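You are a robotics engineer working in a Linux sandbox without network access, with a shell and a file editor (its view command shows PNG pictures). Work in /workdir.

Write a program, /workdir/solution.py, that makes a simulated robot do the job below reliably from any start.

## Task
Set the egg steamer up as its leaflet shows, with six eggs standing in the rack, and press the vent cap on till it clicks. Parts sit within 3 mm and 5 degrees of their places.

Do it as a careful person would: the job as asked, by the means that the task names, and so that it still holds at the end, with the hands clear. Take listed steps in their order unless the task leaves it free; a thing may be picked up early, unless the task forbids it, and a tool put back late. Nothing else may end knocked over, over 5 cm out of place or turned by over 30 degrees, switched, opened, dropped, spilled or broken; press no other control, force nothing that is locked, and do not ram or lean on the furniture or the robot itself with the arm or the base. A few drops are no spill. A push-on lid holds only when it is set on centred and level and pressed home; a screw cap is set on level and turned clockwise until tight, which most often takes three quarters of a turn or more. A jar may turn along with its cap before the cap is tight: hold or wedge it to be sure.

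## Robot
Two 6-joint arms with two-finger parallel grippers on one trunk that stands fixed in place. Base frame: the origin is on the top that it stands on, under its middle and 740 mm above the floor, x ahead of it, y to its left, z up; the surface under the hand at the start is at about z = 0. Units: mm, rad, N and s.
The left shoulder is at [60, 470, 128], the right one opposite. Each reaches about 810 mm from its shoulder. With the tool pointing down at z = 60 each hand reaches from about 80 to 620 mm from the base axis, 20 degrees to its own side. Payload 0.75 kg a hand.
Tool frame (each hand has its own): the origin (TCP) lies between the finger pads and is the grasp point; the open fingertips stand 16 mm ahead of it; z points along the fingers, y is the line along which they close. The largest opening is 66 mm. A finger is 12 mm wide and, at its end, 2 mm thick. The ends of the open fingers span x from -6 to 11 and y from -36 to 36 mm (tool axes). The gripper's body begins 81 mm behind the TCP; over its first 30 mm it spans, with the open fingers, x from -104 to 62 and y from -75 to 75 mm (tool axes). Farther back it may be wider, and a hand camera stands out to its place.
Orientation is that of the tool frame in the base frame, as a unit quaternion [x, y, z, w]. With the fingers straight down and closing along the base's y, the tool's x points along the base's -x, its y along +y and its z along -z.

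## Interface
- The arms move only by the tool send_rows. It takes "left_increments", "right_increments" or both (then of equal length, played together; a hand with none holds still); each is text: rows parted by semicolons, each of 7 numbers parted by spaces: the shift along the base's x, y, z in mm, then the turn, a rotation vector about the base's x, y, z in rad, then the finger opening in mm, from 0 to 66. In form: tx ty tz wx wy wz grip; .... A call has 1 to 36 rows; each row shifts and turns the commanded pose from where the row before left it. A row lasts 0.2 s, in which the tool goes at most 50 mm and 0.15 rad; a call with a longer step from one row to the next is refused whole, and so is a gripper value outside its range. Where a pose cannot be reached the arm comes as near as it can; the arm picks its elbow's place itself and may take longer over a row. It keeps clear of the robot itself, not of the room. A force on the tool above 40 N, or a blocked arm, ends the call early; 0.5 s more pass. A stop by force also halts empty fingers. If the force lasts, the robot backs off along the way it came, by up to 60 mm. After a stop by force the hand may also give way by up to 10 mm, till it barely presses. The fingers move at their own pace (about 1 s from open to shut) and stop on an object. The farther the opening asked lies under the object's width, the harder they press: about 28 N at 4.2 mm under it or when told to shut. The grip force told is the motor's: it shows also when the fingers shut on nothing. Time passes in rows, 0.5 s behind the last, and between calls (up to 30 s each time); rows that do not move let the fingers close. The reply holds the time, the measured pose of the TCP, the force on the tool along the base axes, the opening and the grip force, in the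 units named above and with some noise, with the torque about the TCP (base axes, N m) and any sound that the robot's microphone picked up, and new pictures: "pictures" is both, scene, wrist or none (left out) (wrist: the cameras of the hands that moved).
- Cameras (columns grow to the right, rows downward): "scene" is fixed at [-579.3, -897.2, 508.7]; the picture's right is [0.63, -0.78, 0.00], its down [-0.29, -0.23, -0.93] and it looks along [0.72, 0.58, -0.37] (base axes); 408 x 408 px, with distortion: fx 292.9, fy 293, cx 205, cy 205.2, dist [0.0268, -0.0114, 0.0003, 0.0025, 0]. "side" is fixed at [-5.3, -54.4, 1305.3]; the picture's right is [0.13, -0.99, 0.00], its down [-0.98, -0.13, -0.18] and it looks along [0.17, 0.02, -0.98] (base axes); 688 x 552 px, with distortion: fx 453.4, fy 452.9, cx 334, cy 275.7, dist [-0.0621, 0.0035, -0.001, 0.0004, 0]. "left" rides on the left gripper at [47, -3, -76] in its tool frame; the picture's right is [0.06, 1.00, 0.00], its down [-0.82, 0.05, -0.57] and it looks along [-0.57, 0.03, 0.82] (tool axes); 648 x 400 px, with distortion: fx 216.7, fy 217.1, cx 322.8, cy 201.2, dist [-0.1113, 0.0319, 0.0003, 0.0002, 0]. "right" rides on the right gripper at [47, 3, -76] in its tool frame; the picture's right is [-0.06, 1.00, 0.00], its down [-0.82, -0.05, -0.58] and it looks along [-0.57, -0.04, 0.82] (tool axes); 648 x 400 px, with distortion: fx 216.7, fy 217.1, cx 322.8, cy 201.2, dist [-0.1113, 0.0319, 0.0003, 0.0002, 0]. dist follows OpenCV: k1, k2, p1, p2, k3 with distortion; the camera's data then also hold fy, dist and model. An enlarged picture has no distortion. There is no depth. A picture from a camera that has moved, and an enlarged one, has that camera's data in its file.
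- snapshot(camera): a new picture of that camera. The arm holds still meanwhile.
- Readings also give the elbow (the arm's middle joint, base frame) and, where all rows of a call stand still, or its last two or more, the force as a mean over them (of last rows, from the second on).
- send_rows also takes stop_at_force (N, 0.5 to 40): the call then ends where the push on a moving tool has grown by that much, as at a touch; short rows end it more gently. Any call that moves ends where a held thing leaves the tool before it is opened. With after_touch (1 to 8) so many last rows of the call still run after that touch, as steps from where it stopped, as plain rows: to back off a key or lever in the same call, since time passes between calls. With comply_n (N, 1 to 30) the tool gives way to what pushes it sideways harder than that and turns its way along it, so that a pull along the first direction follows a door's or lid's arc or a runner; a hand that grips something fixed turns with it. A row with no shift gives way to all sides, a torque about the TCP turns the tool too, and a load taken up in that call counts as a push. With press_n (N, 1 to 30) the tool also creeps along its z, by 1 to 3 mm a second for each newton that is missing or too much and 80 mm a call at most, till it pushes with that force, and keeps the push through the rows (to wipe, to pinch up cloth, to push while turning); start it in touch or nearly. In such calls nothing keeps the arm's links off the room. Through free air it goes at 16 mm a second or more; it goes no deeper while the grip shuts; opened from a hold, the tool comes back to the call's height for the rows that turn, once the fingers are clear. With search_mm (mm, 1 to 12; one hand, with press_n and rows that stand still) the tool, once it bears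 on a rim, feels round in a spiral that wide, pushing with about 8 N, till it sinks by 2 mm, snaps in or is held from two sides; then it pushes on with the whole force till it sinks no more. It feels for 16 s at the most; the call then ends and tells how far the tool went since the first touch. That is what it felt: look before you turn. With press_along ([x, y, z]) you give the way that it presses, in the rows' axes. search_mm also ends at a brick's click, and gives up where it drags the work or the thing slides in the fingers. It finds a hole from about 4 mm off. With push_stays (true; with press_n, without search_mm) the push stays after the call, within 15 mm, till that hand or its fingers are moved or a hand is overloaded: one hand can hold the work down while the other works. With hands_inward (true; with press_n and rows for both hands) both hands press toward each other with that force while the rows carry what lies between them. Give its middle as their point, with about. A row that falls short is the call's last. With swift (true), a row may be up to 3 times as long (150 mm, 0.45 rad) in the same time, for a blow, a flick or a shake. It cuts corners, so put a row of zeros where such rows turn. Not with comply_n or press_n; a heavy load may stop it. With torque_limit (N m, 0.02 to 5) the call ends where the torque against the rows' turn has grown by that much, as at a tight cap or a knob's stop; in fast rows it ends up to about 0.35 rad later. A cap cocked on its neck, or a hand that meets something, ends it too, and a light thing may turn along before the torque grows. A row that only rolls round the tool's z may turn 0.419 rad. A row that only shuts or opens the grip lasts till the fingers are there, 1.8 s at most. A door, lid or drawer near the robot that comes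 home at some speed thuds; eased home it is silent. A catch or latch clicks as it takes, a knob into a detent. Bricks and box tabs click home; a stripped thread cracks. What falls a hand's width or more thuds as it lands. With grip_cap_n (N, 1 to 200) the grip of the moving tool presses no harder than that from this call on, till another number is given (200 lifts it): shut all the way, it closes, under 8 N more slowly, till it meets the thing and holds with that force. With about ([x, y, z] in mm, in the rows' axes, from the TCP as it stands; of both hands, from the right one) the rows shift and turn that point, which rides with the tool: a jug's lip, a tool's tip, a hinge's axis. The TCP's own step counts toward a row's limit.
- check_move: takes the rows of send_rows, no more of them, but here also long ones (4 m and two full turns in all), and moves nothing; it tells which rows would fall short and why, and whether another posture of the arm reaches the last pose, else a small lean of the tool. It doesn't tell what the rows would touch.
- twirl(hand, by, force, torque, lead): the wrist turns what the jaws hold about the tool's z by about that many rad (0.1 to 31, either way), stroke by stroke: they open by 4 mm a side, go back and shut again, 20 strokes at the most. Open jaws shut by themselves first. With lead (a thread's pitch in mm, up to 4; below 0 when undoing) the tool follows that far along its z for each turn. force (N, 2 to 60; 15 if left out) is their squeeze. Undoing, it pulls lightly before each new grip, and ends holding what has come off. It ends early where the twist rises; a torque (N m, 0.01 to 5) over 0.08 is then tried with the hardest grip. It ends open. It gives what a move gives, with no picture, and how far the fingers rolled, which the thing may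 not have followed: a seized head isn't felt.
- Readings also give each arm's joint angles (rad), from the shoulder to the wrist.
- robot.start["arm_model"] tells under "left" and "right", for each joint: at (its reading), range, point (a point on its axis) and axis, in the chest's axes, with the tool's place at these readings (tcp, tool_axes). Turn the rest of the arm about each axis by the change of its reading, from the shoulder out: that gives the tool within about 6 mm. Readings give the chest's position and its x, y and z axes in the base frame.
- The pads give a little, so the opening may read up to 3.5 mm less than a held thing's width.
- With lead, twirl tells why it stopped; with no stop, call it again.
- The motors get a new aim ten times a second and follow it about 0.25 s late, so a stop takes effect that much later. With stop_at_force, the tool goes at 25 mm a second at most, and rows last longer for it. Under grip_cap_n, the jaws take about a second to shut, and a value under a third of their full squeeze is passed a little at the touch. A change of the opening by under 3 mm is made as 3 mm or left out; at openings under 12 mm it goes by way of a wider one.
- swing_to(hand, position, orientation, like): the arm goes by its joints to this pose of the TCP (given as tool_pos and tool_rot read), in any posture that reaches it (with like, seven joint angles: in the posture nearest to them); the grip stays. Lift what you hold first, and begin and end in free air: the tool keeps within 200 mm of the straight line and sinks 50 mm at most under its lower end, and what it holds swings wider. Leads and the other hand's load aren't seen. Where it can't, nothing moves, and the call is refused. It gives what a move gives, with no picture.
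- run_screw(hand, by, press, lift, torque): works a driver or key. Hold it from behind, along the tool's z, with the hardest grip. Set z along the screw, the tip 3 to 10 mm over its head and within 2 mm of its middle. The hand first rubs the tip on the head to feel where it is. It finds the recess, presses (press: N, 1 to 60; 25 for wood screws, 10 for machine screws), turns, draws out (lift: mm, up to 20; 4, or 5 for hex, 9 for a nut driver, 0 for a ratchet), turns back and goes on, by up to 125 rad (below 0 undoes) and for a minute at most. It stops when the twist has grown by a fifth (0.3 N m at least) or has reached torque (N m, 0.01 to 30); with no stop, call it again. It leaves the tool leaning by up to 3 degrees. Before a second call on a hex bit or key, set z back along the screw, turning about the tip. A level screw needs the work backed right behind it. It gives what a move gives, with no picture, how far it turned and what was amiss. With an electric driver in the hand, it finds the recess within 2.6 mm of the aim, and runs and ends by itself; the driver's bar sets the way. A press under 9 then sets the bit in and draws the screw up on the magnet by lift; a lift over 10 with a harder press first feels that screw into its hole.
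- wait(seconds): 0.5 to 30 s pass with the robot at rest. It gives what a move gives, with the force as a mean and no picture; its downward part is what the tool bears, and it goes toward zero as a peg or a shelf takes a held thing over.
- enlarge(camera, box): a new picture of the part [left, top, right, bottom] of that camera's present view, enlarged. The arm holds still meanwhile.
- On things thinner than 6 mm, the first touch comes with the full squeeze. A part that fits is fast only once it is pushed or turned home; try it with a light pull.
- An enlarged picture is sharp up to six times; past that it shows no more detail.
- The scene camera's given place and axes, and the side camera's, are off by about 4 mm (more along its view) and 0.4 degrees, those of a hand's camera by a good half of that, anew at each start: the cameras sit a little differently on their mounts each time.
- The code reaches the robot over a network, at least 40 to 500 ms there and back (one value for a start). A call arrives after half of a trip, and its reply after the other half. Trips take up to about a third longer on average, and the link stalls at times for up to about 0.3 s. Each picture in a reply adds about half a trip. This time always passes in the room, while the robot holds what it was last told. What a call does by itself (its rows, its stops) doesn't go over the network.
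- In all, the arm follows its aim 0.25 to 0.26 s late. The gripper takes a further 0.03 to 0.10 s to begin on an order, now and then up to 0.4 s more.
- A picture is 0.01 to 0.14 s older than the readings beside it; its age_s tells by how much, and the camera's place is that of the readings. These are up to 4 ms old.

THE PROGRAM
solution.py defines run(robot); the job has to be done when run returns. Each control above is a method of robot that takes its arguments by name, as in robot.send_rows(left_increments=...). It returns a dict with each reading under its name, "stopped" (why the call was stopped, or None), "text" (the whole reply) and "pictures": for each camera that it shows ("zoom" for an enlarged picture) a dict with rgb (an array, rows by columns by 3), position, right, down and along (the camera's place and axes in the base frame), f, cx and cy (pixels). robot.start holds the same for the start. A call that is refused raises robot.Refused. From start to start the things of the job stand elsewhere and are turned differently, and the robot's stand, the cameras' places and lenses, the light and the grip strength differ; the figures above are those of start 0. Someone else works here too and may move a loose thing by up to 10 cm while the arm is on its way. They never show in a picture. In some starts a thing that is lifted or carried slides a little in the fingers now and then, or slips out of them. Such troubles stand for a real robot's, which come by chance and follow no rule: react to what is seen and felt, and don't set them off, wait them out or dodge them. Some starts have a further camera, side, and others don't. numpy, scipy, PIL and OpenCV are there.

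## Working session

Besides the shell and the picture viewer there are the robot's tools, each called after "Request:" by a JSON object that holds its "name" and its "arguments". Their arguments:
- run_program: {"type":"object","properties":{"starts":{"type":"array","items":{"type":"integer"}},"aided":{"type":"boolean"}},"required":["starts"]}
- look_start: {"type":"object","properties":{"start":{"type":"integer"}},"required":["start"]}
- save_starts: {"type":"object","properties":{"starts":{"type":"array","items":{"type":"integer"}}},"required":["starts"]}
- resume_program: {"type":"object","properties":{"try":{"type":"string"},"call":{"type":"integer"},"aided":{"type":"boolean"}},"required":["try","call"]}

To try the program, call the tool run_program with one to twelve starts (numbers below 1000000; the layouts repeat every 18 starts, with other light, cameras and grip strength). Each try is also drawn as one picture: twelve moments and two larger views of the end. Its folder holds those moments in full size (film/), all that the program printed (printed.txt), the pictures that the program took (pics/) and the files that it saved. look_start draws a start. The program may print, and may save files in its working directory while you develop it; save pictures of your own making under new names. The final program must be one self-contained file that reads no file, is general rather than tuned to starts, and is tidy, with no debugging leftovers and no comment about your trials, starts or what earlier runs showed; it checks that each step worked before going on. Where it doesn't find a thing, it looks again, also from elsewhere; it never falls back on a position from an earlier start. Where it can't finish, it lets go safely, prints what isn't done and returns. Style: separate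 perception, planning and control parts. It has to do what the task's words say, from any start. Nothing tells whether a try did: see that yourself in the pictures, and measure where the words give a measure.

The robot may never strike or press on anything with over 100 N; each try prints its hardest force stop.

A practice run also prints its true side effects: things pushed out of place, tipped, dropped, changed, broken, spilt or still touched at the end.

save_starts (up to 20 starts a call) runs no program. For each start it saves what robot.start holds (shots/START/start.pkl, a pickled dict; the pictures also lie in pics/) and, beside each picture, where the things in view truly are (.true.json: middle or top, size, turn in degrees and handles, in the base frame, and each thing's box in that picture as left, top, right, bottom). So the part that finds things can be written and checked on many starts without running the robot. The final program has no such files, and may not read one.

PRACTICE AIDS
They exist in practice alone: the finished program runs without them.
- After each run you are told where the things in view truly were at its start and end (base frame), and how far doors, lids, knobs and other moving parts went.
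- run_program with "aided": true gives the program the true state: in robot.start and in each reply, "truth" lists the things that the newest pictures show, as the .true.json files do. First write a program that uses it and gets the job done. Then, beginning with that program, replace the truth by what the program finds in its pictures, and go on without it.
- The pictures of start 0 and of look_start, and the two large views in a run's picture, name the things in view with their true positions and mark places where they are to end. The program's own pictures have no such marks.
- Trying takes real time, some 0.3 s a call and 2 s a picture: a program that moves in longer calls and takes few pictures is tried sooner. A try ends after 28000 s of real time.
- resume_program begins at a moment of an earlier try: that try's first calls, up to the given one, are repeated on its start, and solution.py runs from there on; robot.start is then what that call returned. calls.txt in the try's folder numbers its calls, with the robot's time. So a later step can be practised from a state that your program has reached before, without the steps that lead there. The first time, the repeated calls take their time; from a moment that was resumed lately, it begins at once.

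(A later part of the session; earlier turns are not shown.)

```bash
cd /workdir && cat src/50_control.py && cat dev/hook.py
```

```text
# =============================================================================
# Control
# =============================================================================

class Mishap(Exception):
    """A step went wrong in a way that another try may mend."""


class Hand:
    """Moves one arm, making up for the sag and the friction of its joints.

    A joint stays put until its command has crossed a dead band, so each aim lies half
    that band beyond the goal. `command` is the pose that the robot is thought to hold.
    """

    SAG = (0.015, 0.0083, 0.005)            # of the pitch joints, per unit of their load
    SAG_AT_START = (0.011, 0.008, 0.0)      # less, as friction holds a sinking joint up
    STILL_ROWS = 3                          # rows in which the joints catch up
    RUN_UP = 9.0                            # height from which a pose is approached anew

    def __init__(self, robot, world, name):
        self.robot, self.world, self.name = robot, world, name
        self.arm = world.arms[name]
        self.linkage = self.arm.linkage
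        self.command = self.linkage.tool(self.arm.q - self.arm.loads(self.arm.q) @ self.SAG_AT_START)
        self.opening, self.push, self.clicked = 66.0, 0.0, False

    def _read(self, reply):
        reading = pose(Rotation.from_quat(reply[self.name + "_tool_rot"]).as_matrix(),
                       reply[self.name + "_tool_pos"])
        self.world.arm_moved(self.name, self.linkage.solve(reading))
        self.arm.opening = reply[self.name + "_width"]
        self.push = reply[self.name + "_contact_force"][2]
        self.clicked |= any(sound in str(reply.get("heard")) for sound in ("snap", "click"))
        return reading

    def _row(self, command):
        """The row that leads on to a command, in the whole steps that the robot takes."""
        step = twist_between(self.command, command)
        step = np.r_[step[:3].round(1), step[3:].round(3)]
        self.command = nudged(self.command, step)
        return "%.1f %.1f %.1f %.3f %.3f %.3f %.1f" % (*step, self.opening)

    def _send(self, commands, **options):
        """Play one row for each commanded pose; a call that ends early is a mishap."""
        for first in range(0, len(commands), 36):
            before = self.command
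            options[self.name + "_increments"] = ";".join(map(self._row, commands[first:first + 36]))
            try:
                reply = self.robot.send_rows(**options)
            except self.robot.Refused as refusal:
                self.command = before
                raise Mishap("a move of the %s hand was refused: %s" % (self.name, refusal))
            reading = self._read(reply)
            if reply["stopped"] or "out of reach" in reply["text"] or "short by" in reply["text"]:
                self.command = reading
                raise Mishap("the %s hand was %s" % (self.name, reply["stopped"] or "out of reach"))

    def _aim(self, q, sense):
        """The joint commands that bring the joints to `q` if they turn in the given senses."""
        loads = self.arm.loads(q)
        band = 1e-3 * np.array([2.4, 2.3 + 9.2 * abs(loads[1, 0]), 6.3, 2.0, 2.6, 2.6])
        return q - loads @ self.SAG + sense * band

    def _paced(self, aims, pace):
        """Poses along a path of joint commands, easing in and out; pace in mm a row."""
        corners = [self.linkage.solve(self.command)] + aims
        path = np.vstack([np.linspace(a, b, 12, endpoint=False)
                          for a, b in zip(corners, corners[1:])] + corners[-1:])
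        poses = [self.linkage.tool(q) for q in path]
        steps = np.array([twist_between(a, b) for a, b in zip(poses, poses[1:])])
        sizes = np.maximum(np.linalg.norm(steps[:, :3], axis=1) / pace,
                           np.linalg.norm(steps[:, 3:], axis=1) / min(0.13, pace / 200))
        along = np.r_[0, np.cumsum(sizes + 1e-9)]
        speeds = np.r_[0.4, np.ones(int(np.ceil(max(0, along[-1] - 1.1)))), 0.55, 0.15,
                       np.zeros(self.STILL_ROWS)]
        marks = np.cumsum(speeds) / speeds.sum() * along[-1]
        return [self.linkage.tool(q)
                for q in np.transpose([np.interp(marks, along, joint) for joint in path.T])]

    def follow(self, tools, pace):
        """Go through true tool poses, and learn from where the arm comes to rest."""
        last, aims = self.arm.q, []
        for q in map(self.arm.solve, tools):
            moving = np.abs(q - last) > 0.001
            aims.append(self._aim(q, np.sign(q - last) * moving))
            last = np.where(moving, q, last)
        self._send(self._paced(aims, pace))
        miss, most = twist_between(self.arm.tool(q), self.arm.tool()), np.repeat([2.5, 0.012], 3)
        self.command = nudged(self.command, 0.4 * np.clip(miss, -most, most))
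        if np.abs(miss / most).max() > 8:
            raise Mishap("the %s hand did not get where it was sent" % self.name)

    def straight(self, goal, pace=15.0):
        """Go to a true tool pose along a straight line."""
        start = self.arm.tool()
        way = twist_between(start, goal)
        shares = np.linspace(0, 1, 2 + int(np.linalg.norm(way[:3]) / 20))[1:]
        self.follow([nudged(start, share * way) for share in shares], pace)

    def settle(self, goal, across, up, tries, pace=15.0, point=(0, 0, 0)):
        """Come down to a pose, anew if need be, till `point` (tool frame) is close to its place."""
        self.straight(goal, pace)
        for _ in range(tries - 1):
            miss = apply(self.arm.tool(), point) - apply(goal, point)
            if np.hypot(*miss[:2]) < across and abs(miss[2]) < up:
                break
            self.follow([shifted(goal, self.RUN_UP * UP), goal], pace)

    def drag(self, goal):
        """Slide what is held to a pose close by, pulling harder as long as it lags."""
        for _ in range(5):
            self.straight(goal, 3)
            if distance(self.arm.tool(), goal) < 0.4:
                break

    def bed_in(self, goal):
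        """Sink slowly to a pose and move once round it, so that what is held finds its groove."""
        self.straight(goal, 4)
        angles = np.arange(7) * np.pi / 3
        self.follow([shifted(goal, turn_z(angle) @ (1.5, 0, 0)) for angle in angles] + [goal], 2.5)

    def set_fingers(self, opening, force=200):
        self.opening = opening
        self._send([self.command], grip_cap_n=force)

    def press(self, force):
        """Push down ever harder, up to a force, and ease off. Returns whether something clicked."""
        start, height = self.command, self.arm.tool()[2, 3]
        self.clicked = False
        for depth in np.arange(4, 70, 4):
            self._send([shifted(start, (lag - depth) * UP) for lag in (2, 0, 0, 0, 0)])
            if self.clicked or self.push > force:
                break
        sunk = height - self.arm.tool()[2, 3]
        self._send([shifted(start, -way * UP) for way in np.linspace(depth, sunk, 6)]
                   + [shifted(start, -sunk * UP)] * self.STILL_ROWS)
        return self.clicked




# ---------------- DEV HOOK (not part of the final program) ----------------
import pickle, time, sys, traceback, builtins
np.set_printoptions(suppress=True, linewidth=200, precision=1)
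_KIND={'steamer base':BASE,'water dish':DISH,'egg rack':RACK,'clear collar':COLLAR,'upper tier':TIER,'steamer lid':LID,'white egg':EGG,'omelette cup':CUP,'vent cap':CAP}
_DEV=open('dev.txt','w')
_G=dict(t=0,calls=0,pic=0,truth=[],job=None)
_OPT=globals().get('_OPT',{})
def print(*a,**k):
    builtins.print('%4d|%4.0f'%(_G['calls'],_G['t']),*a,file=_DEV,flush=True)
    if not str(a[0]).startswith(' '): builtins.print(*[str(x)[:230] for x in a])
_LOG=[];_MOV=[];_PICS={};_TRUTH=[]
class _Robot:
    def __init__(s,r):
        s.r=r;s.Refused=r.Refused;s.start=dict(r.start)
        if _OPT.get('noside'): s.start['pictures']={k:v for k,v in r.start['pictures'].items() if k!='side'}
    def __getattr__(s,n):
        def f(**k):
            r=getattr(s.r,n)(**k);_G['calls']+=1;_G['t']=r.get('t',_G['t']);_G['reply']=r
            if r.get('pictures'):
                _G['truth']=r.get('truth',[]);_TRUTH.append((_G['calls'],_G['t'],_G['truth']))
                for d in r['pictures'].values(): d['call']=_G['calls'];d['truth']=_G['truth']
            extra=[x for x in r if x not in('stopped','text','t','pictures','truth') and not x.startswith(('left_','right_','chest','left joints','right joints'))]
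            if n=='send_rows' and (r.get('stopped') or extra or 'press_n' in k): print('   REPLY',r.get('stopped'),{x:r[x] for x in extra},r['left_contact_force'],r['right_contact_force'])
            return r
        return f
_pinit=Picture.__init__
def _pi(p,c,d):
    _pinit(p,c,d);p.n=d.get('call',0);p.truth=d.get('truth',[]);p.data={k:v for k,v in d.items() if k not in('rgb','truth')}
Picture.__init__=_pi
def _true(p,kind,T):
    c=[o for o in p.truth if _KIND.get(o['name']) is kind]
    if not c: return ''
    o=min(c,key=lambda o:np.hypot(*(np.array(o['centre'][:2])-T[:2,3])))
    mid=apply(T,(0,-2*(kind is BASE),(kind.top+kind.bottom)/2))
    return ' | err %s lean %.0f true tilt %s yawerr %.1f'%(mid-o['centre'],np.degrees(lean(T)),o.get('tilt'),0 if kind.round else np.degrees(wrapped(heading(T)-np.radians(o['yaw']),np.pi)))
_try=World.try_out
def _tryout(W,p,kind,frame,doubt,thing=None):
    sl=W._slopes(p,frame[:3,3],thing);S=sl@W.covariance@sl.T+doubt;f=_try(W,p,kind,frame,doubt,thing)
    if p.n not in _PICS: _PICS[p.n]=dict(p.data,rgb=cv2.imencode('.jpg',p.rgb,[1,97])[1],truth=p.truth)
    a=W.arms.get(p.camera)
    _LOG.append(dict(n=p.n,cam=p.camera,camT=W.camera_pose(p),tool=a and a.tool(),q=a and a.q,opening=a and a.opening,kind=kind.name,T0=frame,S=S,held=bool(thing and thing.holder),known=bool(thing),
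        T=nudged(frame,f.twist) if f else None,score=f and f.score,weakest=f and f.weakest,seen=f and f.seen,bodies=[(k.name,T) for k,T in W.bodies_near(frame,kind.radius+70,thing)]))
    if thing: print('      #%d %s %s%s%s'%(p.n,p.camera,kind.name,' held' if thing.holder else '',' wide' if np.any(doubt) else ''),'none' if f is None else 'sc %.2f wk %.2f seen %.2f %s %s'%(f.score,f.weakest,f.seen,f.twist[:3],np.degrees(f.twist[3:])))
    return f
World.try_out=_tryout
_mt=World.measure_together
def _together(W,p,things,doubts):
    if p.n not in _PICS: _PICS[p.n]=dict(p.data,rgb=cv2.imencode('.jpg',p.rgb,[1,97])[1],truth=p.truth)
    for f in _mt(W,p,things,doubts):
        print('      #%d JOINT %d sc %.2f wk %.2f'%(p.n,len(things),f.score,f.weakest),f.twist[:3],np.degrees(f.twist[3:]));yield f
World.measure_together=_together
_press=Hand.press
def _pr(h,f):
    c=_G['calls'];T=h.arm.tool();r=_press(h,f);print('  PRESS',r,'calls',_G['calls']-c,twist_between(T,h.arm.tool())[:3],np.degrees(twist_between(T,h.arm.tool())[3:]));return r
Hand.press=_pr
_acc=World.accept
def _accept(W,p,t,f):
    _acc(W,p,t,f);s=_true(p,t.kind,t.pose())
    if s: print('         ->',t.kind.name,s)
World.accept=_accept
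_sg=Eyes.sightings
def _sightings(E,ps,kind,*a):
    r=_sg(E,ps,kind,*a)
    for sc,p,T,_ in r:
        if sc>.3: print('    sighting #%d %s %.2f %s lean %.0f%s'%(p.n,kind.name,sc,T[:3,3].round(),np.degrees(lean(T)),_true(p,kind,T)))
    return r
Eyes.sightings=_sightings
_follow=Hand.follow
def _drv(h,tools,pace):
    T0=h.arm.tool();_follow(h,tools,pace)
    _MOV.append(dict(h=h.name,q=h.arm.q.copy(),n=len(tools),pace=pace,err=twist_between(tools[-1],h.arm.tool()),way=twist_between(T0,tools[-1]),F=_G['reply'][h.name+'_contact_force'],t=_G['t'],call=_G['calls']))
Hand.follow=_drv
_settle=Hand.settle
def _set(h,goal,across,up,tries,pace=15.,point=(0,0,0)):
    c=_G['calls'];_settle(h,goal,across,up,tries,pace,point);e=twist_between(goal,h.arm.tool())
    print('      settle %.1f/%.1f calls %d'%(across,up,_G['calls']-c),apply(h.arm.tool(),point)-apply(goal,point),np.degrees(e[3:]),'F',_G['reply'].get(h.name+'_contact_force'))
Hand.settle=_set
_mf=Seat.misfit
def _misfit(s,t,height=0.):
    r=_mf(s,t,height)
    if t.holder: print('      misfit',t.kind.name,r,(inverse(s.pose())@t.pose())[:3,3])
    return r
Seat.misfit=_misfit
if _OPT.get('skip'): STEPS=tuple(x for x in STEPS if x.kind.name not in _OPT['skip'])
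_sf=Hand.set_fingers
def _setf(h,*a,**k):
    _sf(h,*a,**k);print('      fingers',a,h.arm.opening,_G['reply'][h.name+'_grasp_force'])
Hand.set_fingers=_setf
_nm=Planner.next_move
def _next(P,things,seat,w):
    t,p=_nm(P,things,seat,w)
    if p: print(' PLAN',t.kind.name,t.pose()[:3,3].round(),p.hand,'cost %.1f tilt %.2f'%(p.cost,np.pi-lean(t.pose()@p.grasp)),'' if p.seat.support else 'RELAY %s'%p.seat.local[:3,3])
    return t,p
Planner.next_move=_next
_ins=Job.inspect
def _inspect(J,step):
    try: _ins(J,step)
    finally:
        S=J.seat_of(step).pose()
        for t in J.world.all_of(step.kind):
            L=inverse(S)@t.pose()
            if distance(L,pose())<25: print((' SLIDE' if t in J.off_place else ' SEATED') if t.support else ' OFF',t.kind.name,L[:3,3],J.seat_of(step).misfit(t),'lean %.1f yaw %.1f'%(np.degrees(lean(L)),0 if t.kind.round else np.degrees(wrapped(heading(L),np.pi))))
Job.inspect=_inspect
_adj=Job.adjust
def _adjust(J,step):
    print(' ADJUST',step.kind.name,J.part_at(step).local[:3,3]);_adj(J,step)
Job.adjust=_adjust
_drag=Hand.drag
def _dr(h,goal):
    c=_G['calls'];T=h.arm.tool();_drag(h,goal);print('      drag calls',_G['calls']-c,'wanted',twist_between(T,goal)[:3],'miss',twist_between(goal,h.arm.tool())[:3])
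Hand.drag=_dr
if _OPT.get('push'):
    _att=Job.attempt
    def _attempt(J,step):
        so=Job.seat_of
        if step.kind is COLLAR and J.tries[step]==1:
            Job.seat_of=lambda J,s:Seat(so(J,s).support,shifted(so(J,s).local,np.array([*_OPT['push'],0])*(s.kind is RACK)))
            try: J.adjust(STEPS[1])
            except Mishap: pass
            Job.seat_of=so;J.off_place.clear();J.placings[STEPS[1]]=1
        _att(J,step)
    Job.attempt=_attempt
_run=run
def run(robot):
    t0=time.process_time()
    try: _run(_Robot(robot))
    except Exception: builtins.print(traceback.format_exc()[-900:]);print('  '+traceback.format_exc())
    pickle.dump((_LOG,_PICS,_TRUTH),open('fits.pkl','wb'));pickle.dump(_MOV,open('moves.pkl','wb'));print('cpu %.0f t %.0f calls %d'%(time.process_time()-t0,_G['t'],_G['calls']))
```

Request:
{"name": "run_program", "arguments": {"starts": [13,1,2,4], "aided": true}}

```text
start 13: the program ran to its end; ended at 912 s after 426 calls; force stops 0; side effects: none; picture: runs/029_start13/film.png
truly, at the start (base frame, mm): steamer base middle [190.0, -130.0, 26.0], turned 3.0 degrees; water dish middle [145.0, 66.0, 10.0], turned 85.0 degrees; egg rack middle [429.0, 118.0, 17.0], turned -88.0 degrees; clear collar middle [239.0, -366.0, 30.0], turned -89.0 degrees; upper tier middle [451.0, -372.0, 18.0], turned -101.0 degrees; omelette cup middle [132.0, -598.0, 13.0], turned 0.0 degrees; omelette cup middle [296.0, -555.0, 13.0], turned 11.0 degrees; steamer lid middle [421.0, -100.0, 32.0], turned -99.0 degrees; white egg middle [281.0, 354.0, 36.0], turned 0.0 degrees; white egg middle [554.0, 292.0, 28.0], turned -156.0 degrees; white egg middle [307.0, 220.0, 28.0], turned -129.0 degrees; white egg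 middle [235.0, 205.0, 28.0], turned 159.0 degrees; white egg middle [108.0, 215.0, 28.0], turned 131.0 degrees; white egg middle [399.0, 296.0, 36.0], turned 0.0 degrees; vent cap middle [373.0, -521.0, 8.0], turned -150.0 degrees; steamer leaflet middle [641.0, -30.0, 133.0], turned -91.0 degrees
truly, at the end (base frame, mm): steamer base middle [190.0, -130.0, 26.0], turned 3.0 degrees; water dish middle [189.0, -128.0, 31.0], turned 2.0 degrees; egg rack middle [190.0, -128.0, 60.0], turned 3.0 degrees; clear collar middle [190.0, -129.0, 73.0], turned -177.0 degrees; upper tier middle [189.0, -129.0, 114.0], turned 3.0 degrees; omelette cup middle [139.0, -131.0, 113.0], turned -179.0 degrees; omelette cup middle [239.0, -127.0, 113.0], turned 74.0 degrees; steamer lid middle [189.0, -129.0, 139.0], turned 3.0 degrees; white egg middle [250.0, -155.0, 61.0], turned 3.0 degrees; white egg middle [130.0, -102.0, 63.0], turned 112.0 degrees; white egg middle [191.0, -157.0, 62.0], turned 85.0 degrees; white egg middle [189.0, -99.0, 62.0], turned 70.0 degrees; white egg middle [248.0, -97.0, 62.0], turned -20.0 degrees; white egg middle [132.0, -160.0, 62.0], turned 157.0 degrees; vent cap middle [189.0, -129.0, 169.0], turned -72.0 degrees; whipper base middle [299.0, 800.0, 72.0], turned -90.0 degrees
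Trying again, as the right hand was out of reach.
Trying again, as the right hand was out of reach.
The steamer is set up and its vent cap has clicked.
cpu 141 t 912 calls 426

start 1: the program ran to its end; ended at 777 s after 342 calls; force stops 0; side effects: none; picture: runs/029_start1/film.png
truly, at the start (base frame, mm): steamer base middle [237.0, 14.0, 26.0], turned -92.0 degrees; water dish middle [286.0, 246.0, 10.0], turned -92.0 degrees; egg rack middle [425.0, 235.0, 17.0], turned -92.0 degrees; clear collar middle [223.0, -231.0, 30.0], turned -88.0 degrees; upper tier middle [406.0, -229.0, 18.0], turned -78.0 degrees; omelette cup middle [181.0, -395.0, 13.0], turned -82.0 degrees; omelette cup middle [466.0, -451.0, 13.0], turned 142.0 degrees; steamer lid middle [438.0, 12.0, 32.0], turned -78.0 degrees; white egg middle [284.0, 448.0, 36.0], turned 4.0 degrees; white egg middle [38.0, 164.0, 28.0], turned 124.0 degrees; white egg middle [553.0, 410.0, 28.0], turned 1.0 degrees; white egg middle [116.0, 298.0, 28.0], turned -125.0 degrees; white egg middle [348.0, 394.0, 36.0], turned 4.0 degrees; white egg middle [407.0, 399.0, 36.0], turned 4.0 degrees; vent cap middle [360.0, -440.0, 8.0], turned -170.0 degrees; steamer leaflet middle [637.0, 4.0, 133.0], turned -90.0 degrees
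truly, at the end (base frame, mm): steamer base middle [237.0, 14.0, 26.0], turned -92.0 degrees; water dish middle [239.0, 14.0, 31.0], turned -92.0 degrees; egg rack middle [238.0, 14.0, 60.0], turned -92.0 degrees; clear collar middle [238.0, 13.0, 73.0], turned -92.0 degrees; upper tier middle [238.0, 13.0, 114.0], turned -92.0 degrees; omelette cup middle [236.0, -37.0, 113.0], turned 87.0 degrees; omelette cup middle [240.0, 62.0, 113.0], turned -178.0 degrees; steamer lid middle [238.0, 13.0, 139.0], turned -92.0 degrees; white egg middle [269.0, 72.0, 62.0], turned -61.0 degrees; white egg middle [267.0, 13.0, 62.0], turned -160.0 degrees; white egg middle [211.0, 74.0, 63.0], turned 105.0 degrees; white egg middle [209.0, 15.0, 63.0], turned -82.0 degrees; white egg middle [266.0, -46.0, 62.0], turned 79.0 degrees; white egg middle [208.0, -44.0, 62.0], turned 29.0 degrees; vent cap middle [238.0, 13.0, 169.0], turned 175.0 degrees; whipper bowl middle [280.0, 695.0, 38.0], turned -90.0 degrees
Trying again, as the egg rack is not in its place.
The steamer is set up and its vent cap has clicked.
cpu 123 t 777 calls 342

start 2: the program ran to its end; ended at 1194 s after 484 calls; force stops 0; side effects: none; picture: runs/029_start2/film.png
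truly, at the start (base frame, mm): steamer base middle [231.0, -202.0, 26.0], turned 84.0 degrees; water dish middle [211.0, 10.0, 10.0], turned 0.0 degrees; egg rack middle [446.0, 18.0, 17.0], turned -83.0 degrees; clear collar middle [252.0, -451.0, 30.0], turned -81.0 degrees; upper tier middle [448.0, -449.0, 18.0], turned -92.0 degrees; omelette cup middle [138.0, -646.0, 13.0], turned 92.0 degrees; omelette cup middle [289.0, -665.0, 13.0], turned 80.0 degrees; steamer lid middle [447.0, -217.0, 32.0], turned -93.0 degrees; white egg middle [282.0, 267.0, 36.0], turned 2.0 degrees; white egg middle [516.0, 221.0, 28.0], turned 161.0 degrees; white egg middle [400.0, 271.0, 36.0], turned 2.0 degrees; white egg middle [284.0, 209.0, 36.0], turned 2.0 degrees; white egg middle [95.0, 206.0, 28.0], turned 58.0 degrees; white egg middle [402.0, 213.0, 36.0], turned 2.0 degrees; vent cap middle [436.0, -690.0, 8.0], turned -175.0 degrees; funnel middle [425.0, 407.0, 61.0], turned -90.0 degrees
truly, at the end (base frame, mm): steamer base middle [231.0, -202.0, 26.0], turned 84.0 degrees; water dish middle [228.0, -202.0, 31.0], turned 84.0 degrees; egg rack middle [228.0, -202.0, 60.0], turned -95.0 degrees; clear collar middle [228.0, -202.0, 73.0], turned -96.0 degrees; upper tier middle [228.0, -203.0, 114.0], turned -96.0 degrees; omelette cup middle [222.0, -253.0, 113.0], turned -63.0 degrees; omelette cup middle [233.0, -152.0, 113.0], turned 119.0 degrees; steamer lid middle [228.0, -203.0, 139.0], turned -95.0 degrees; white egg middle [251.0, -263.0, 61.0], turned -65.0 degrees; white egg middle [193.0, -258.0, 61.0], turned -125.0 degrees; white egg middle [262.0, -146.0, 61.0], turned 84.0 degrees; white egg middle [199.0, -199.0, 63.0], turned -19.0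 degrees; white egg middle [256.0, -205.0, 61.0], turned -5.0 degrees; white egg middle [204.0, -140.0, 62.0], turned 55.0 degrees; vent cap middle [228.0, -203.0, 169.0], turned -119.0 degrees; whipper base middle [298.0, 700.0, 72.0], turned -90.0 degrees
Trying again, as the egg rack is not in its place.
The steamer is set up and its vent cap has clicked.
cpu 178 t 1194 calls 484

start 4: the program ran to its end; ended at 533 s after 242 calls; force stops 0; side effects: none; picture: runs/029_start4/film.png
truly, at the start (base frame, mm): steamer base middle [243.0, 3.0, 26.0], turned -163.0 degrees; water dish middle [85.0, 216.0, 10.0], turned 172.0 degrees; egg rack middle [427.0, 234.0, 17.0], turned -98.0 degrees; clear collar middle [197.0, -274.0, 30.0], turned -137.0 degrees; upper tier middle [443.0, -261.0, 18.0], turned -89.0 degrees; omelette cup middle [281.0, -518.0, 13.0], turned -56.0 degrees; omelette cup middle [572.0, -479.0, 13.0], turned 95.0 degrees; steamer lid middle [455.0, 0.0, 32.0], turned -90.0 degrees; white egg middle [290.0, 285.0, 28.0], turned -38.0 degrees; white egg middle [332.0, 443.0, 36.0], turned -1.0 degrees; white egg middle [493.0, 402.0, 28.0], turned -167.0 degrees; white egg middle [273.0, 386.0, 36.0], turned -1.0 degrees; white egg middle [82.0, 345.0, 28.0], turned -14.0 degrees; white egg middle [391.0, 385.0, 36.0], turned -1.0 degrees; vent cap middle [407.0, -423.0, 8.0], turned -126.0 degrees; wooden egg stand middle [332.0, 414.0, 11.0], turned -1.0 degrees
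truly, at the end (base frame, mm): steamer base middle [243.0, 3.0, 26.0], turned -163.0 degrees; water dish middle [244.0, 2.0, 31.0], turned -163.0 degrees; egg rack middle [243.0, 0.0, 60.0], turned 17.0 degrees; clear collar middle [197.0, -274.0, 30.0], turned -137.0 degrees; upper tier middle [443.0, -261.0, 18.0], turned -89.0 degrees; omelette cup middle [281.0, -518.0, 13.0], turned -56.0 degrees; omelette cup middle [572.0, -479.0, 13.0], turned 95.0 degrees; steamer lid middle [455.0, 0.0, 32.0], turned -90.0 degrees; white egg middle [235.0, 28.0, 62.0], turned -49.0 degrees; white egg middle [178.0, 11.0, 62.0], turned -163.0 degrees; white egg middle [308.0, -10.0, 62.0], turned 106.0 degrees; white egg middle [252.0, -27.0, 61.0], turned 167.0 degrees; white egg middle [82.0, 345.0, 28.0], turned -14.0 degrees; white egg middle [291.0, 45.0, 62.0], turned -73.0 degrees; vent cap middle [407.0, -423.0, 8.0], turned -126.0 degrees; whipper bowl middle [280.0, 695.0, 38.0], turned -90.0 degrees
Trying again, as the left hand was out of reach.
Trying again, as the left hand was out of reach.
Trying again, as the left hand was out of reach.
Trying again, as the left hand was out of reach.
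Trying again, as the left hand was out of reach.
Trying again, as the left hand was out of reach.
Trying again, as the left hand was out of reach.
Trying again, as the left hand was out of reach.
Trying again, as the left hand was out of reach.
Stopped, as the egg could not be set in its place. Not done: egg, clear collar, upper tier, omelette cup, omelette cup, lid, vent cap.
cpu 83 t 533 calls 242
```

```bash
cd /workdir && cat src/40_planning.py
```

```text
# =============================================================================
# Planning
# =============================================================================

DOWN = turn_y(np.pi)
ALL_ROUND = tuple(np.arange(24) * np.pi / 12)
HALVES = (0.0, np.pi)
QUARTERS = (np.pi / 2, -np.pi / 2)


@dataclass
class Grip:
    """How one kind of part is held."""
    holds: list         # (frame between the pads, which close along its y; cost of that hold)
    depth: float        # how far the fingertips reach past that frame
    width: float        # the opening that is read while the part is held
    approach: float     # opening on the way down to the part
    release: float      # opening when letting go
    force: float = 200
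    pitches: tuple = (0, 0.15, 0.3, 0.45, 0.6)
    drop: float = 1.0   # height above its seat at which the part is let go
    play: float = 0.04  # by how much the part may turn as the fingers take it
    slip: float = 0.15  # by how much it may turn if it slips
    sag: float = 0.0    # by how much it tips for each mm that its middle lies beside the pads

    def fits(self, opening):
        return opening > 0.35 * self.width and abs(opening - self.width) < 3 + 0.08 * self.width

    def grasps(self):
        """Every tool pose, in the part's frame, from which the part can be held, with its cost."""
        pitches = sorted({sign * pitch for pitch in self.pitches for sign in (-1, 1)})
        for (hold, cost), pitch in itertools.product(self.holds, pitches):
            yield hold @ pose(turn_y(pitch) @ DOWN) @ pose(origin=-self.pinch), cost

    @property
    def pinch(self):
        """The point between the pads, in the tool frame."""
        return FINGERTIP - self.depth * UP

    def doubt(self, local, shift, spin, across=1.0):
        """Covariance of a held part's pose `local` if it may shift and turn between the pads.

        Against the pads it gives only by the share `across` of what it does along them.
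        """
        sigmas = np.array([shift, shift * across, shift, spin * across, spin, spin * across])
        pivot = lever(self.pinch, local[:3, 3]) * sigmas
        return pivot @ pivot.T

    def hanging(self, tool, frame):
        """The pose in the tool frame that a part takes on as it is lifted from `frame`."""
        local = inverse(tool) @ frame
        tip = turn(self.sag * np.cross(tool[2, :3], local[:3, 3] - self.pinch))
        return pose(tip, self.pinch - tip @ self.pinch) @ local


def wall_holds(offset, z, slant):
    """Holds on the walls, best in the middle of a long one."""
    holds = []
    for quarter, (along, cost) in itertools.product(range(4), ((0, 0), (-12, 6), (12, 6))):
        short = quarter % 2
        wall_frame = pose(turn_z(quarter * np.pi / 2)) @ pose(
            turn((-slant, 0, 0)), (along, STACK_CORE[1 - short] + offset, z))
        holds += [(wall_frame @ pose(turn_z(yaw)), cost + 8 * short) for yaw in HALVES]
    return holds


def centre_holds(z, yaws):
    return [(pose(turn_z(yaw), z * UP), 0) for yaw in yaws]


GRIPS = {
    DISH: Grip(wall_holds(18.5, 15, 0.24), 4, 1.6, 14, 13, drop=16.5),
    RACK: Grip(centre_holds(22, HALVES), 8, 5, 36, 24),
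    EGG: Grip(centre_holds(0, ALL_ROUND), 8, 41.5, 60, 49, 12, (0, 0.2, 0.4, 0.6, 0.8, 0.95, 1.25, 1.6),
              drop=2.5, play=0.01),
    COLLAR: Grip(wall_holds(31.5, 45, 0.0), 8, 2.7, 28, 16, drop=10.0, sag=0.0006),
    TIER: Grip(centre_holds(24, QUARTERS), 8, 5, 36, 24),
    CUP: Grip(centre_holds(19, ALL_ROUND), 6, 50, 66, 64, 4),
    LID: Grip(centre_holds(46, ALL_ROUND), 5, 32.4, 54, 48),
    CAP: Grip(centre_holds(9, ALL_ROUND), 5, 29, 52, 44, drop=7.0, play=0.01, slip=0.02),
}
SLIDING_GRIPS = {   # for parts that are slid where they lie; the rack's fin is free of eggs at its ends
    RACK: Grip([(pose(turn_z(yaw), (x, 0, 30)), 0) for yaw in HALVES for x in (-20, 20)], 4, 5, 15, 15),
    COLLAR: GRIPS[COLLAR],
}


@dataclass
class Seat:
    """A place for a part: `local` on the thing `support`, or on the table without one."""
    support: Thing
    local: np.ndarray

    def turned(self, yaw):
        return Seat(self.support, self.local @ pose(turn_z(yaw)))

    def pose(self):
        return self.support.pose() @ self.local if self.support else self.local

    def misfit(self, thing, height=0.0):
        """How far a thing is from `height` above this seat: sideways, and up at its highest."""
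        kind, local = thing.kind, inverse(shifted(self.pose(), height * UP)) @ thing.pose()
        skew = 0 if kind.round else abs(wrapped(heading(local), np.pi))
        rises = apply(local, kind.skin)[:, 2] - kind.skin[:, 2]
        return np.array([np.hypot(*local[:2, 3]) + 0.5 * skew * kind.half_size[0], rises.max()])

    def drop(self, kind):
        return GRIPS[kind].drop if self.support else 0.5


@dataclass
class Plan:
    hand: str
    grasp: np.ndarray       # the tool's pose in the part's frame
    seat: Seat
    cost: float


def cheapest(plans):
    return min(filter(None, plans), default=None, key=lambda plan: plan.cost)


class Planner:
    """Chooses grasps and paths from the present estimate of the world."""

    CRUISE = 110.0          # loose things on the table are lower than this
    PICK_RISE, PLACE_RISE = 40.0, 70.0      # straight way needed above a grasp and a seat
    RELAY_COST = 16.0       # of putting a part down for the other hand to take
    MAST = Kind("mast", [Solid([(-9, 0), (52, 0), (52, 45), (32, 60), (32, 400), (-9, 400)])])
    ARM_FOOT = Kind("arm foot", [Solid([(-9, 0), (112, 0), (112, 14), (84, 14), (84, 170),
                                        (-9, 170)])])
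    LEAFLET_FOOT, LEAFLET_SLOPE = 535.0, 0.6    # leaflets lean at the back of the table

    def __init__(self, world, clutter):
        self.world, self.clutter = world, clutter
        self.fixtures = [(self.MAST, pose())] + [
            (self.ARM_FOOT, pose(origin=arm.linkage.shoulder * (1, 1, 0)))
            for arm in world.arms.values()]
        self.bad_grasps = []    # tool poses at which picking has failed
        self.relays = Counter()     # how often each part has been put down on its way

    # ---- costs

    def bodies(self, but=None):
        return self.fixtures + [(thing.kind, thing.pose()) for thing in self.world.things
                                if thing is not but and not thing.holder]

    @staticmethod
    def clearance(points, bodies):
        """Least distance of points from the bodies, up to 20 mm."""
        least = 20.0
        for kind, frame in bodies:
            local = apply(inverse(frame), points)
            near = ((np.hypot(local[:, 0], local[:, 1]) < kind.radius + least)
                    & (local[:, 2] < kind.top + least))
            if near.any():
                least = min(least, kind.clearance(local[near]).min())
        return least

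    def posture_cost(self, hand, tool, rise):
        """Cost of working at a tool pose; infinite if it or the way above is out of reach."""
        arm = self.world.arms[hand]
        tilt = np.pi - lean(tool)
        if tilt > 1.0:
            return np.inf
        q = arm.solve(tool)
        if arm.linkage.margin(q) < 0.06:
            return np.inf
        if arm.linkage.margin(arm.solve(shifted(tool, rise * UP))) < 0.05:
            return np.inf
        return (8 * tilt + 10 * tilt ** 2 + 0.05 * q[5] ** 2 + 0.5 * q[3] ** 2
                + 6 * max(0, 0.6 - arm.linkage.margin(q)) ** 2)

    def crowding_cost(self, tool, opening, bodies):
        """Cost of what lies round the hand at a pose; infinite if it would touch."""
        points = apply(tool, hand_skin(opening))
        gap = self.clearance(np.vstack([points, points + 12 * UP, points + 30 * UP]), bodies)
        if gap < 0.5 or points[:, 2].min() < 1:
            return np.inf
        leaflet = (points[:, 0] - self.LEAFLET_FOOT - self.LEAFLET_SLOPE * points[:, 2]).max()
        clutter = self.clutter.around(points) * np.clip((self.CRUISE - points[:, 2]) / 50, 0, 1)
        return (20 / (gap + 2) + 0.05 * max(0, leaflet + 15)
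                + 2 * clutter.max() + 8 * clutter.mean())

    def repeat_cost(self, tool):
        return sum(10 * (np.abs(twist_between(tool, bad) / np.repeat([25, 0.5], 3)).max() < 1)
                   for bad in self.bad_grasps)

    # ---- grasps and seats

    def next_move(self, things, seat, working):
        """(thing, plan) for the part that is easiest to bring to a seat, or toward it."""
        moves = []
        for thing in sorted(things, key=lambda thing: distance(thing.pose(), seat.pose()))[:3]:
            plan = self.transfer(thing, [seat], {hand: 3 * (hand != working)
                                                 for hand in self.world.arms})
            if not plan or plan.cost > self.RELAY_COST + 6:
                plan = cheapest([plan, self.relay(thing, seat)])
            if plan:
                moves.append((thing, plan))
            if plan and plan.cost < 8:
                break
        return min(moves, default=(None, None), key=lambda move: move[1].cost)

    def relay(self, thing, seat):
        """A plan to put a thing down where the hand that is nearest to its seat can take it."""
        shoulders = {hand: arm.linkage.shoulder for hand, arm in self.world.arms.items()}
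        frame = thing.pose()
        taker = min(shoulders, key=lambda hand: np.linalg.norm(shoulders[hand] - seat.pose()[:3, 3]))
        giver = min(shoulders, key=lambda hand: self.reach_cost(hand, frame[:3, 3]) + 3 * (hand != taker))
        spots, cost = self.free_spots(thing, {giver, taker}), self.RELAY_COST * (1 + self.relays[thing])
        plans = [self.transfer(thing, spots, {giver: cost})]
        if thing.kind is EGG and lean(frame) > 1:   # pointing at the arm, it is easy to stand up
            places = [spot.local[:3, 3] - 3.5 * UP for spot in spots]
            lying = [Seat(None, pose(turn_z(bearing(place, shoulders[giver])) @ turn_y(1.33), place))
                     for place in places]
            plans.append(self.transfer(thing, lying, {giver: 2 * cost}))
        return cheapest(plans)

    def reach_cost(self, hand, point):
        """Cost of taking something at a point, with the fingers leaning as far as is needed."""
        outward = turn_z(bearing(self.world.arms[hand].linkage.shoulder, point))
        return min(self.posture_cost(hand, pose(outward @ turn_y(-tilt) @ DOWN, point), self.PLACE_RISE)
                   for tilt in (0, 0.3, 0.6))

    def free_spots(self, thing, hands):
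        """The best few seats on the bare table that all the given hands can reach."""
        kind, bodies, spots = thing.kind, self.bodies(thing), []
        for x, y in itertools.product(np.arange(100, 480, 25), np.arange(-700, 701, 25)):
            cost = sum(self.reach_cost(hand, np.array([x, y, 35.0])) for hand in hands)
            for yaw in (0.0, np.pi / 2)[:2 - kind.round] if np.isfinite(cost) else ():
                frame = pose(turn_z(yaw), (x, y, -kind.bottom))
                area = apply(frame, np.vstack([kind.skin * (share, share, 1) for share in (0.5, 1)]))
                rim_points = area + 22 * unit((area - frame[:3, 3]) * (1, 1, 0))
                if self.clearance(area, bodies) > 12:
                    spots.append((cost + 30 * self.clutter.around(np.vstack([area, rim_points])).max()
                                  - 0.2 * self.clearance(rim_points, bodies)
                                  + 0.005 * distance(frame, thing.pose()), frame))
        return [Seat(None, frame) for _, frame in sorted(spots, key=lambda spot: spot[0])[:3]]

    def transfer(self, thing, seats, hands):
        """The cheapest way to put a thing on one of the seats; `hands` gives each hand's cost."""
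        kind, frame, bodies = thing.kind, thing.pose(), self.bodies(thing)
        picks = []
        for hand, (grasp, cost) in itertools.product(hands, GRIPS[kind].grasps()):
            tool = frame @ grasp
            if abs(tool[2, 1]) < 0.3:
                cost += hands[hand] + self.posture_cost(hand, tool, self.PICK_RISE)
                picks.append((cost + self.repeat_cost(tool) + 20 * tool[2, 1] ** 2, hand, grasp))
        best, known = None, {}
        for cost, hand, grasp in sorted(picks, key=lambda pick: pick[0]):
            if not cost < (best.cost if best else np.inf):
                break
            cost += self.crowding_cost(frame @ grasp, GRIPS[kind].approach, bodies)
            plan = np.isfinite(cost) and self.placing(kind, hand, grasp, seats, bodies, known)
            if plan and (best is None or cost + plan.cost < best.cost):
                best = Plan(hand, grasp, plan.seat, cost + plan.cost)
        return best

    def placing(self, kind, hand, grasp, seats, bodies, known, rise=PLACE_RISE, extra=0.0):
        """The cheapest seat for a part held with this grasp; `known` keeps costs found before."""
        best = None
        for seat, yaw in itertools.product(seats, ALL_ROUND if kind.round else HALVES):
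            seat = seat.turned(yaw)
            tool = shifted(seat.pose() @ grasp, (seat.drop(kind) + extra) * UP)
            key = (hand, *np.round(tool[:3].ravel(), 2))
            if key not in known:
                known[key] = self.posture_cost(hand, tool, rise)
                if np.isfinite(known[key]):
                    known[key] += self.crowding_cost(tool, GRIPS[kind].release, bodies)
            if known[key] < (best.cost if best else np.inf):
                best = Plan(hand, grasp, seat, known[key])
        return best

    def sliding(self, thing, seat, working):
        """A plan to slide a thing to a seat close by, or None."""
        grip, frame, bodies = SLIDING_GRIPS[thing.kind], thing.pose(), self.bodies(thing)
        seat = seat.turned(np.pi * (frame[:3, 0] @ seat.pose()[:3, 0] < 0))
        plans = []
        for hand, (grasp, cost) in itertools.product(self.world.arms, grip.grasps()):
            cost += 3 * (hand != working) + self.posture_cost(hand, frame @ grasp, self.PLACE_RISE)
            if np.isfinite(cost):
                cost += self.crowding_cost(frame @ grasp, grip.approach, bodies)
            if np.isfinite(cost):
                plans.append(Plan(hand, grasp, seat, cost))
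        return cheapest(plans)

    def setting_down(self, hand, thing, seats):
        """(seat, height above it at which to let go) for a thing as it is now held, or None."""
        for extra in (0.0, 2.0, 4.0):
            plan = self.placing(thing.kind, hand, inverse(thing.local), seats, self.bodies(), {},
                                self.PLACE_RISE / 2, extra)
            if plan:
                return plan.seat, plan.seat.drop(thing.kind) + extra
        return None

    def laying_down(self, hand, thing, seats):
        """A tool pose that lays a thing which hangs askew on the table, at the first seat if any."""
        arm = self.world.arms[hand]
        place = (seats[0].pose() if seats else thing.pose())[:3, 3]
        tool = pose(turn_z(bearing(arm.linkage.shoulder, place)) @ DOWN)
        points = apply(tool, np.vstack([apply(thing.local, thing.kind.skin), hand_skin(arm.opening)]))
        middle = (tool @ thing.local)[:3, 3]
        return shifted(tool, np.r_[place[:2] - middle[:2], 2 - points[:, 2].min()])

    # ---- paths

    def raised(self, hand, tool, rise):
        """The pose above a tool pose, drawn in toward the shoulder if it is out of reach."""
        arm = self.world.arms[hand]
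        inward = unit((arm.linkage.shoulder - tool[:3, 3]) * (1, 1, 0))
        for drawn in range(0, 250, 5):
            above = shifted(tool, rise * UP + drawn * inward)
            if arm.solve(above)[2] > 0.22:
                break
        return above

    def kept_out(self, hand, tool, radius):
        """The pose pushed out to at least `radius` from the arm's own foot."""
        outward = (tool[:3, 3] - self.world.arms[hand].linkage.shoulder) * (1, 1, 0)
        return shifted(tool, unit(outward) * max(0, radius - np.linalg.norm(outward)))

    def route(self, hand, goal):
        """Tool poses that lead to a goal over everything in the way."""
        arm, held = self.world.arms[hand], self.world.held()
        skin = hand_skin(66)
        if held and held.holder is arm:
            skin = np.vstack([skin, apply(held.local, held.kind.skin)])
        start, bodies = arm.tool(), self.bodies()
        lows = [apply(end, skin)[:, 2].min() for end in (start, goal)]
        way = twist_between(start, goal)
        short = np.hypot(*way[:2]) + 120 * np.linalg.norm(way[3:]) < 45
        lowest = min(lows) if short else np.clip(0 if held else max(lows), self.CRUISE, 190)
        best = None
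        for height, radius in itertools.product(np.arange(lowest, max(lowest + 1, 260), 15), (0, 320)):
            ends = [self.raised(hand, end, height - low) if height > low + 1 else end
                    for end, low in zip((start, goal), lows)]
            turns = [self.kept_out(hand, end, radius) for end in ends]
            between = np.linspace(arm.solve(turns[0]), arm.solve(turns[1]), 3 if short else 20)
            gap = self.clearance(np.vstack([apply(arm.tool(q), skin) for q in between]), bodies)
            if best is None or gap > best[0] + 2:
                best = gap, [ends[0], *turns, ends[1]]
            if gap > (4 if short else 17):
                break
        over = best[1]
        rise, sink = (min(above[2, 3] - end[2, 3], self.PICK_RISE)
                      for above, end in ((over[0], start), (over[-1], goal)))
        return [self.raised(hand, start, rise), *over, self.raised(hand, goal, sink), goal]

    def viewpoint(self, hand, point, height, yaw=0.0, tilt=0.0):
        """A tool pose from which the hand's camera has a point in clear view."""
        shoulder = self.world.arms[hand].linkage.shoulder
        rotation = turn_z(bearing(shoulder, point) + yaw) @ turn_y(-tilt) @ DOWN
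        sight = rotation @ (-0.22, 0, 1)
        eye = point - sight * (height - point[2]) / -sight[2]
        tool = pose(rotation, eye - rotation @ self.world.arms[hand].camera_seat[:3, 3])
        return self.raised(hand, self.kept_out(hand, tool, 190), 0)

    def scan_points(self, near):
        """(hand, point) pairs from which the hands' cameras cover the table, nearest first."""
        shoulders = {hand: arm.linkage.shoulder for hand, arm in self.world.arms.items()}
        rings = ((420, (-1.15, -0.45, 0.3)), (200, (-1.2, 0.0, 1.2)), (590, (-0.75, 0.05)))
        points = []
        for hand in sorted(shoulders, key=lambda hand: np.linalg.norm(shoulders[hand] - near)):
            side = np.sign(shoulders[hand][1])
            own = [shoulders[hand] * (1, 1, 0) + turn_z(side * angle) @ (radius, 0, 0)
                   for radius, angles in rings for angle in angles]
            points += [(hand, point) for point in sorted(own, key=lambda p: np.linalg.norm(p - near))]
        return points

    def parking(self, hand):
        """A pose out to the side, from which the arm hides little of the table."""
        shoulder = self.world.arms[hand].linkage.shoulder
        out = turn_z(np.sign(shoulder[1]) * 1.6)
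        return pose(out @ DOWN, shoulder * (1, 1, 0) + out @ (320, 0, 230))
```

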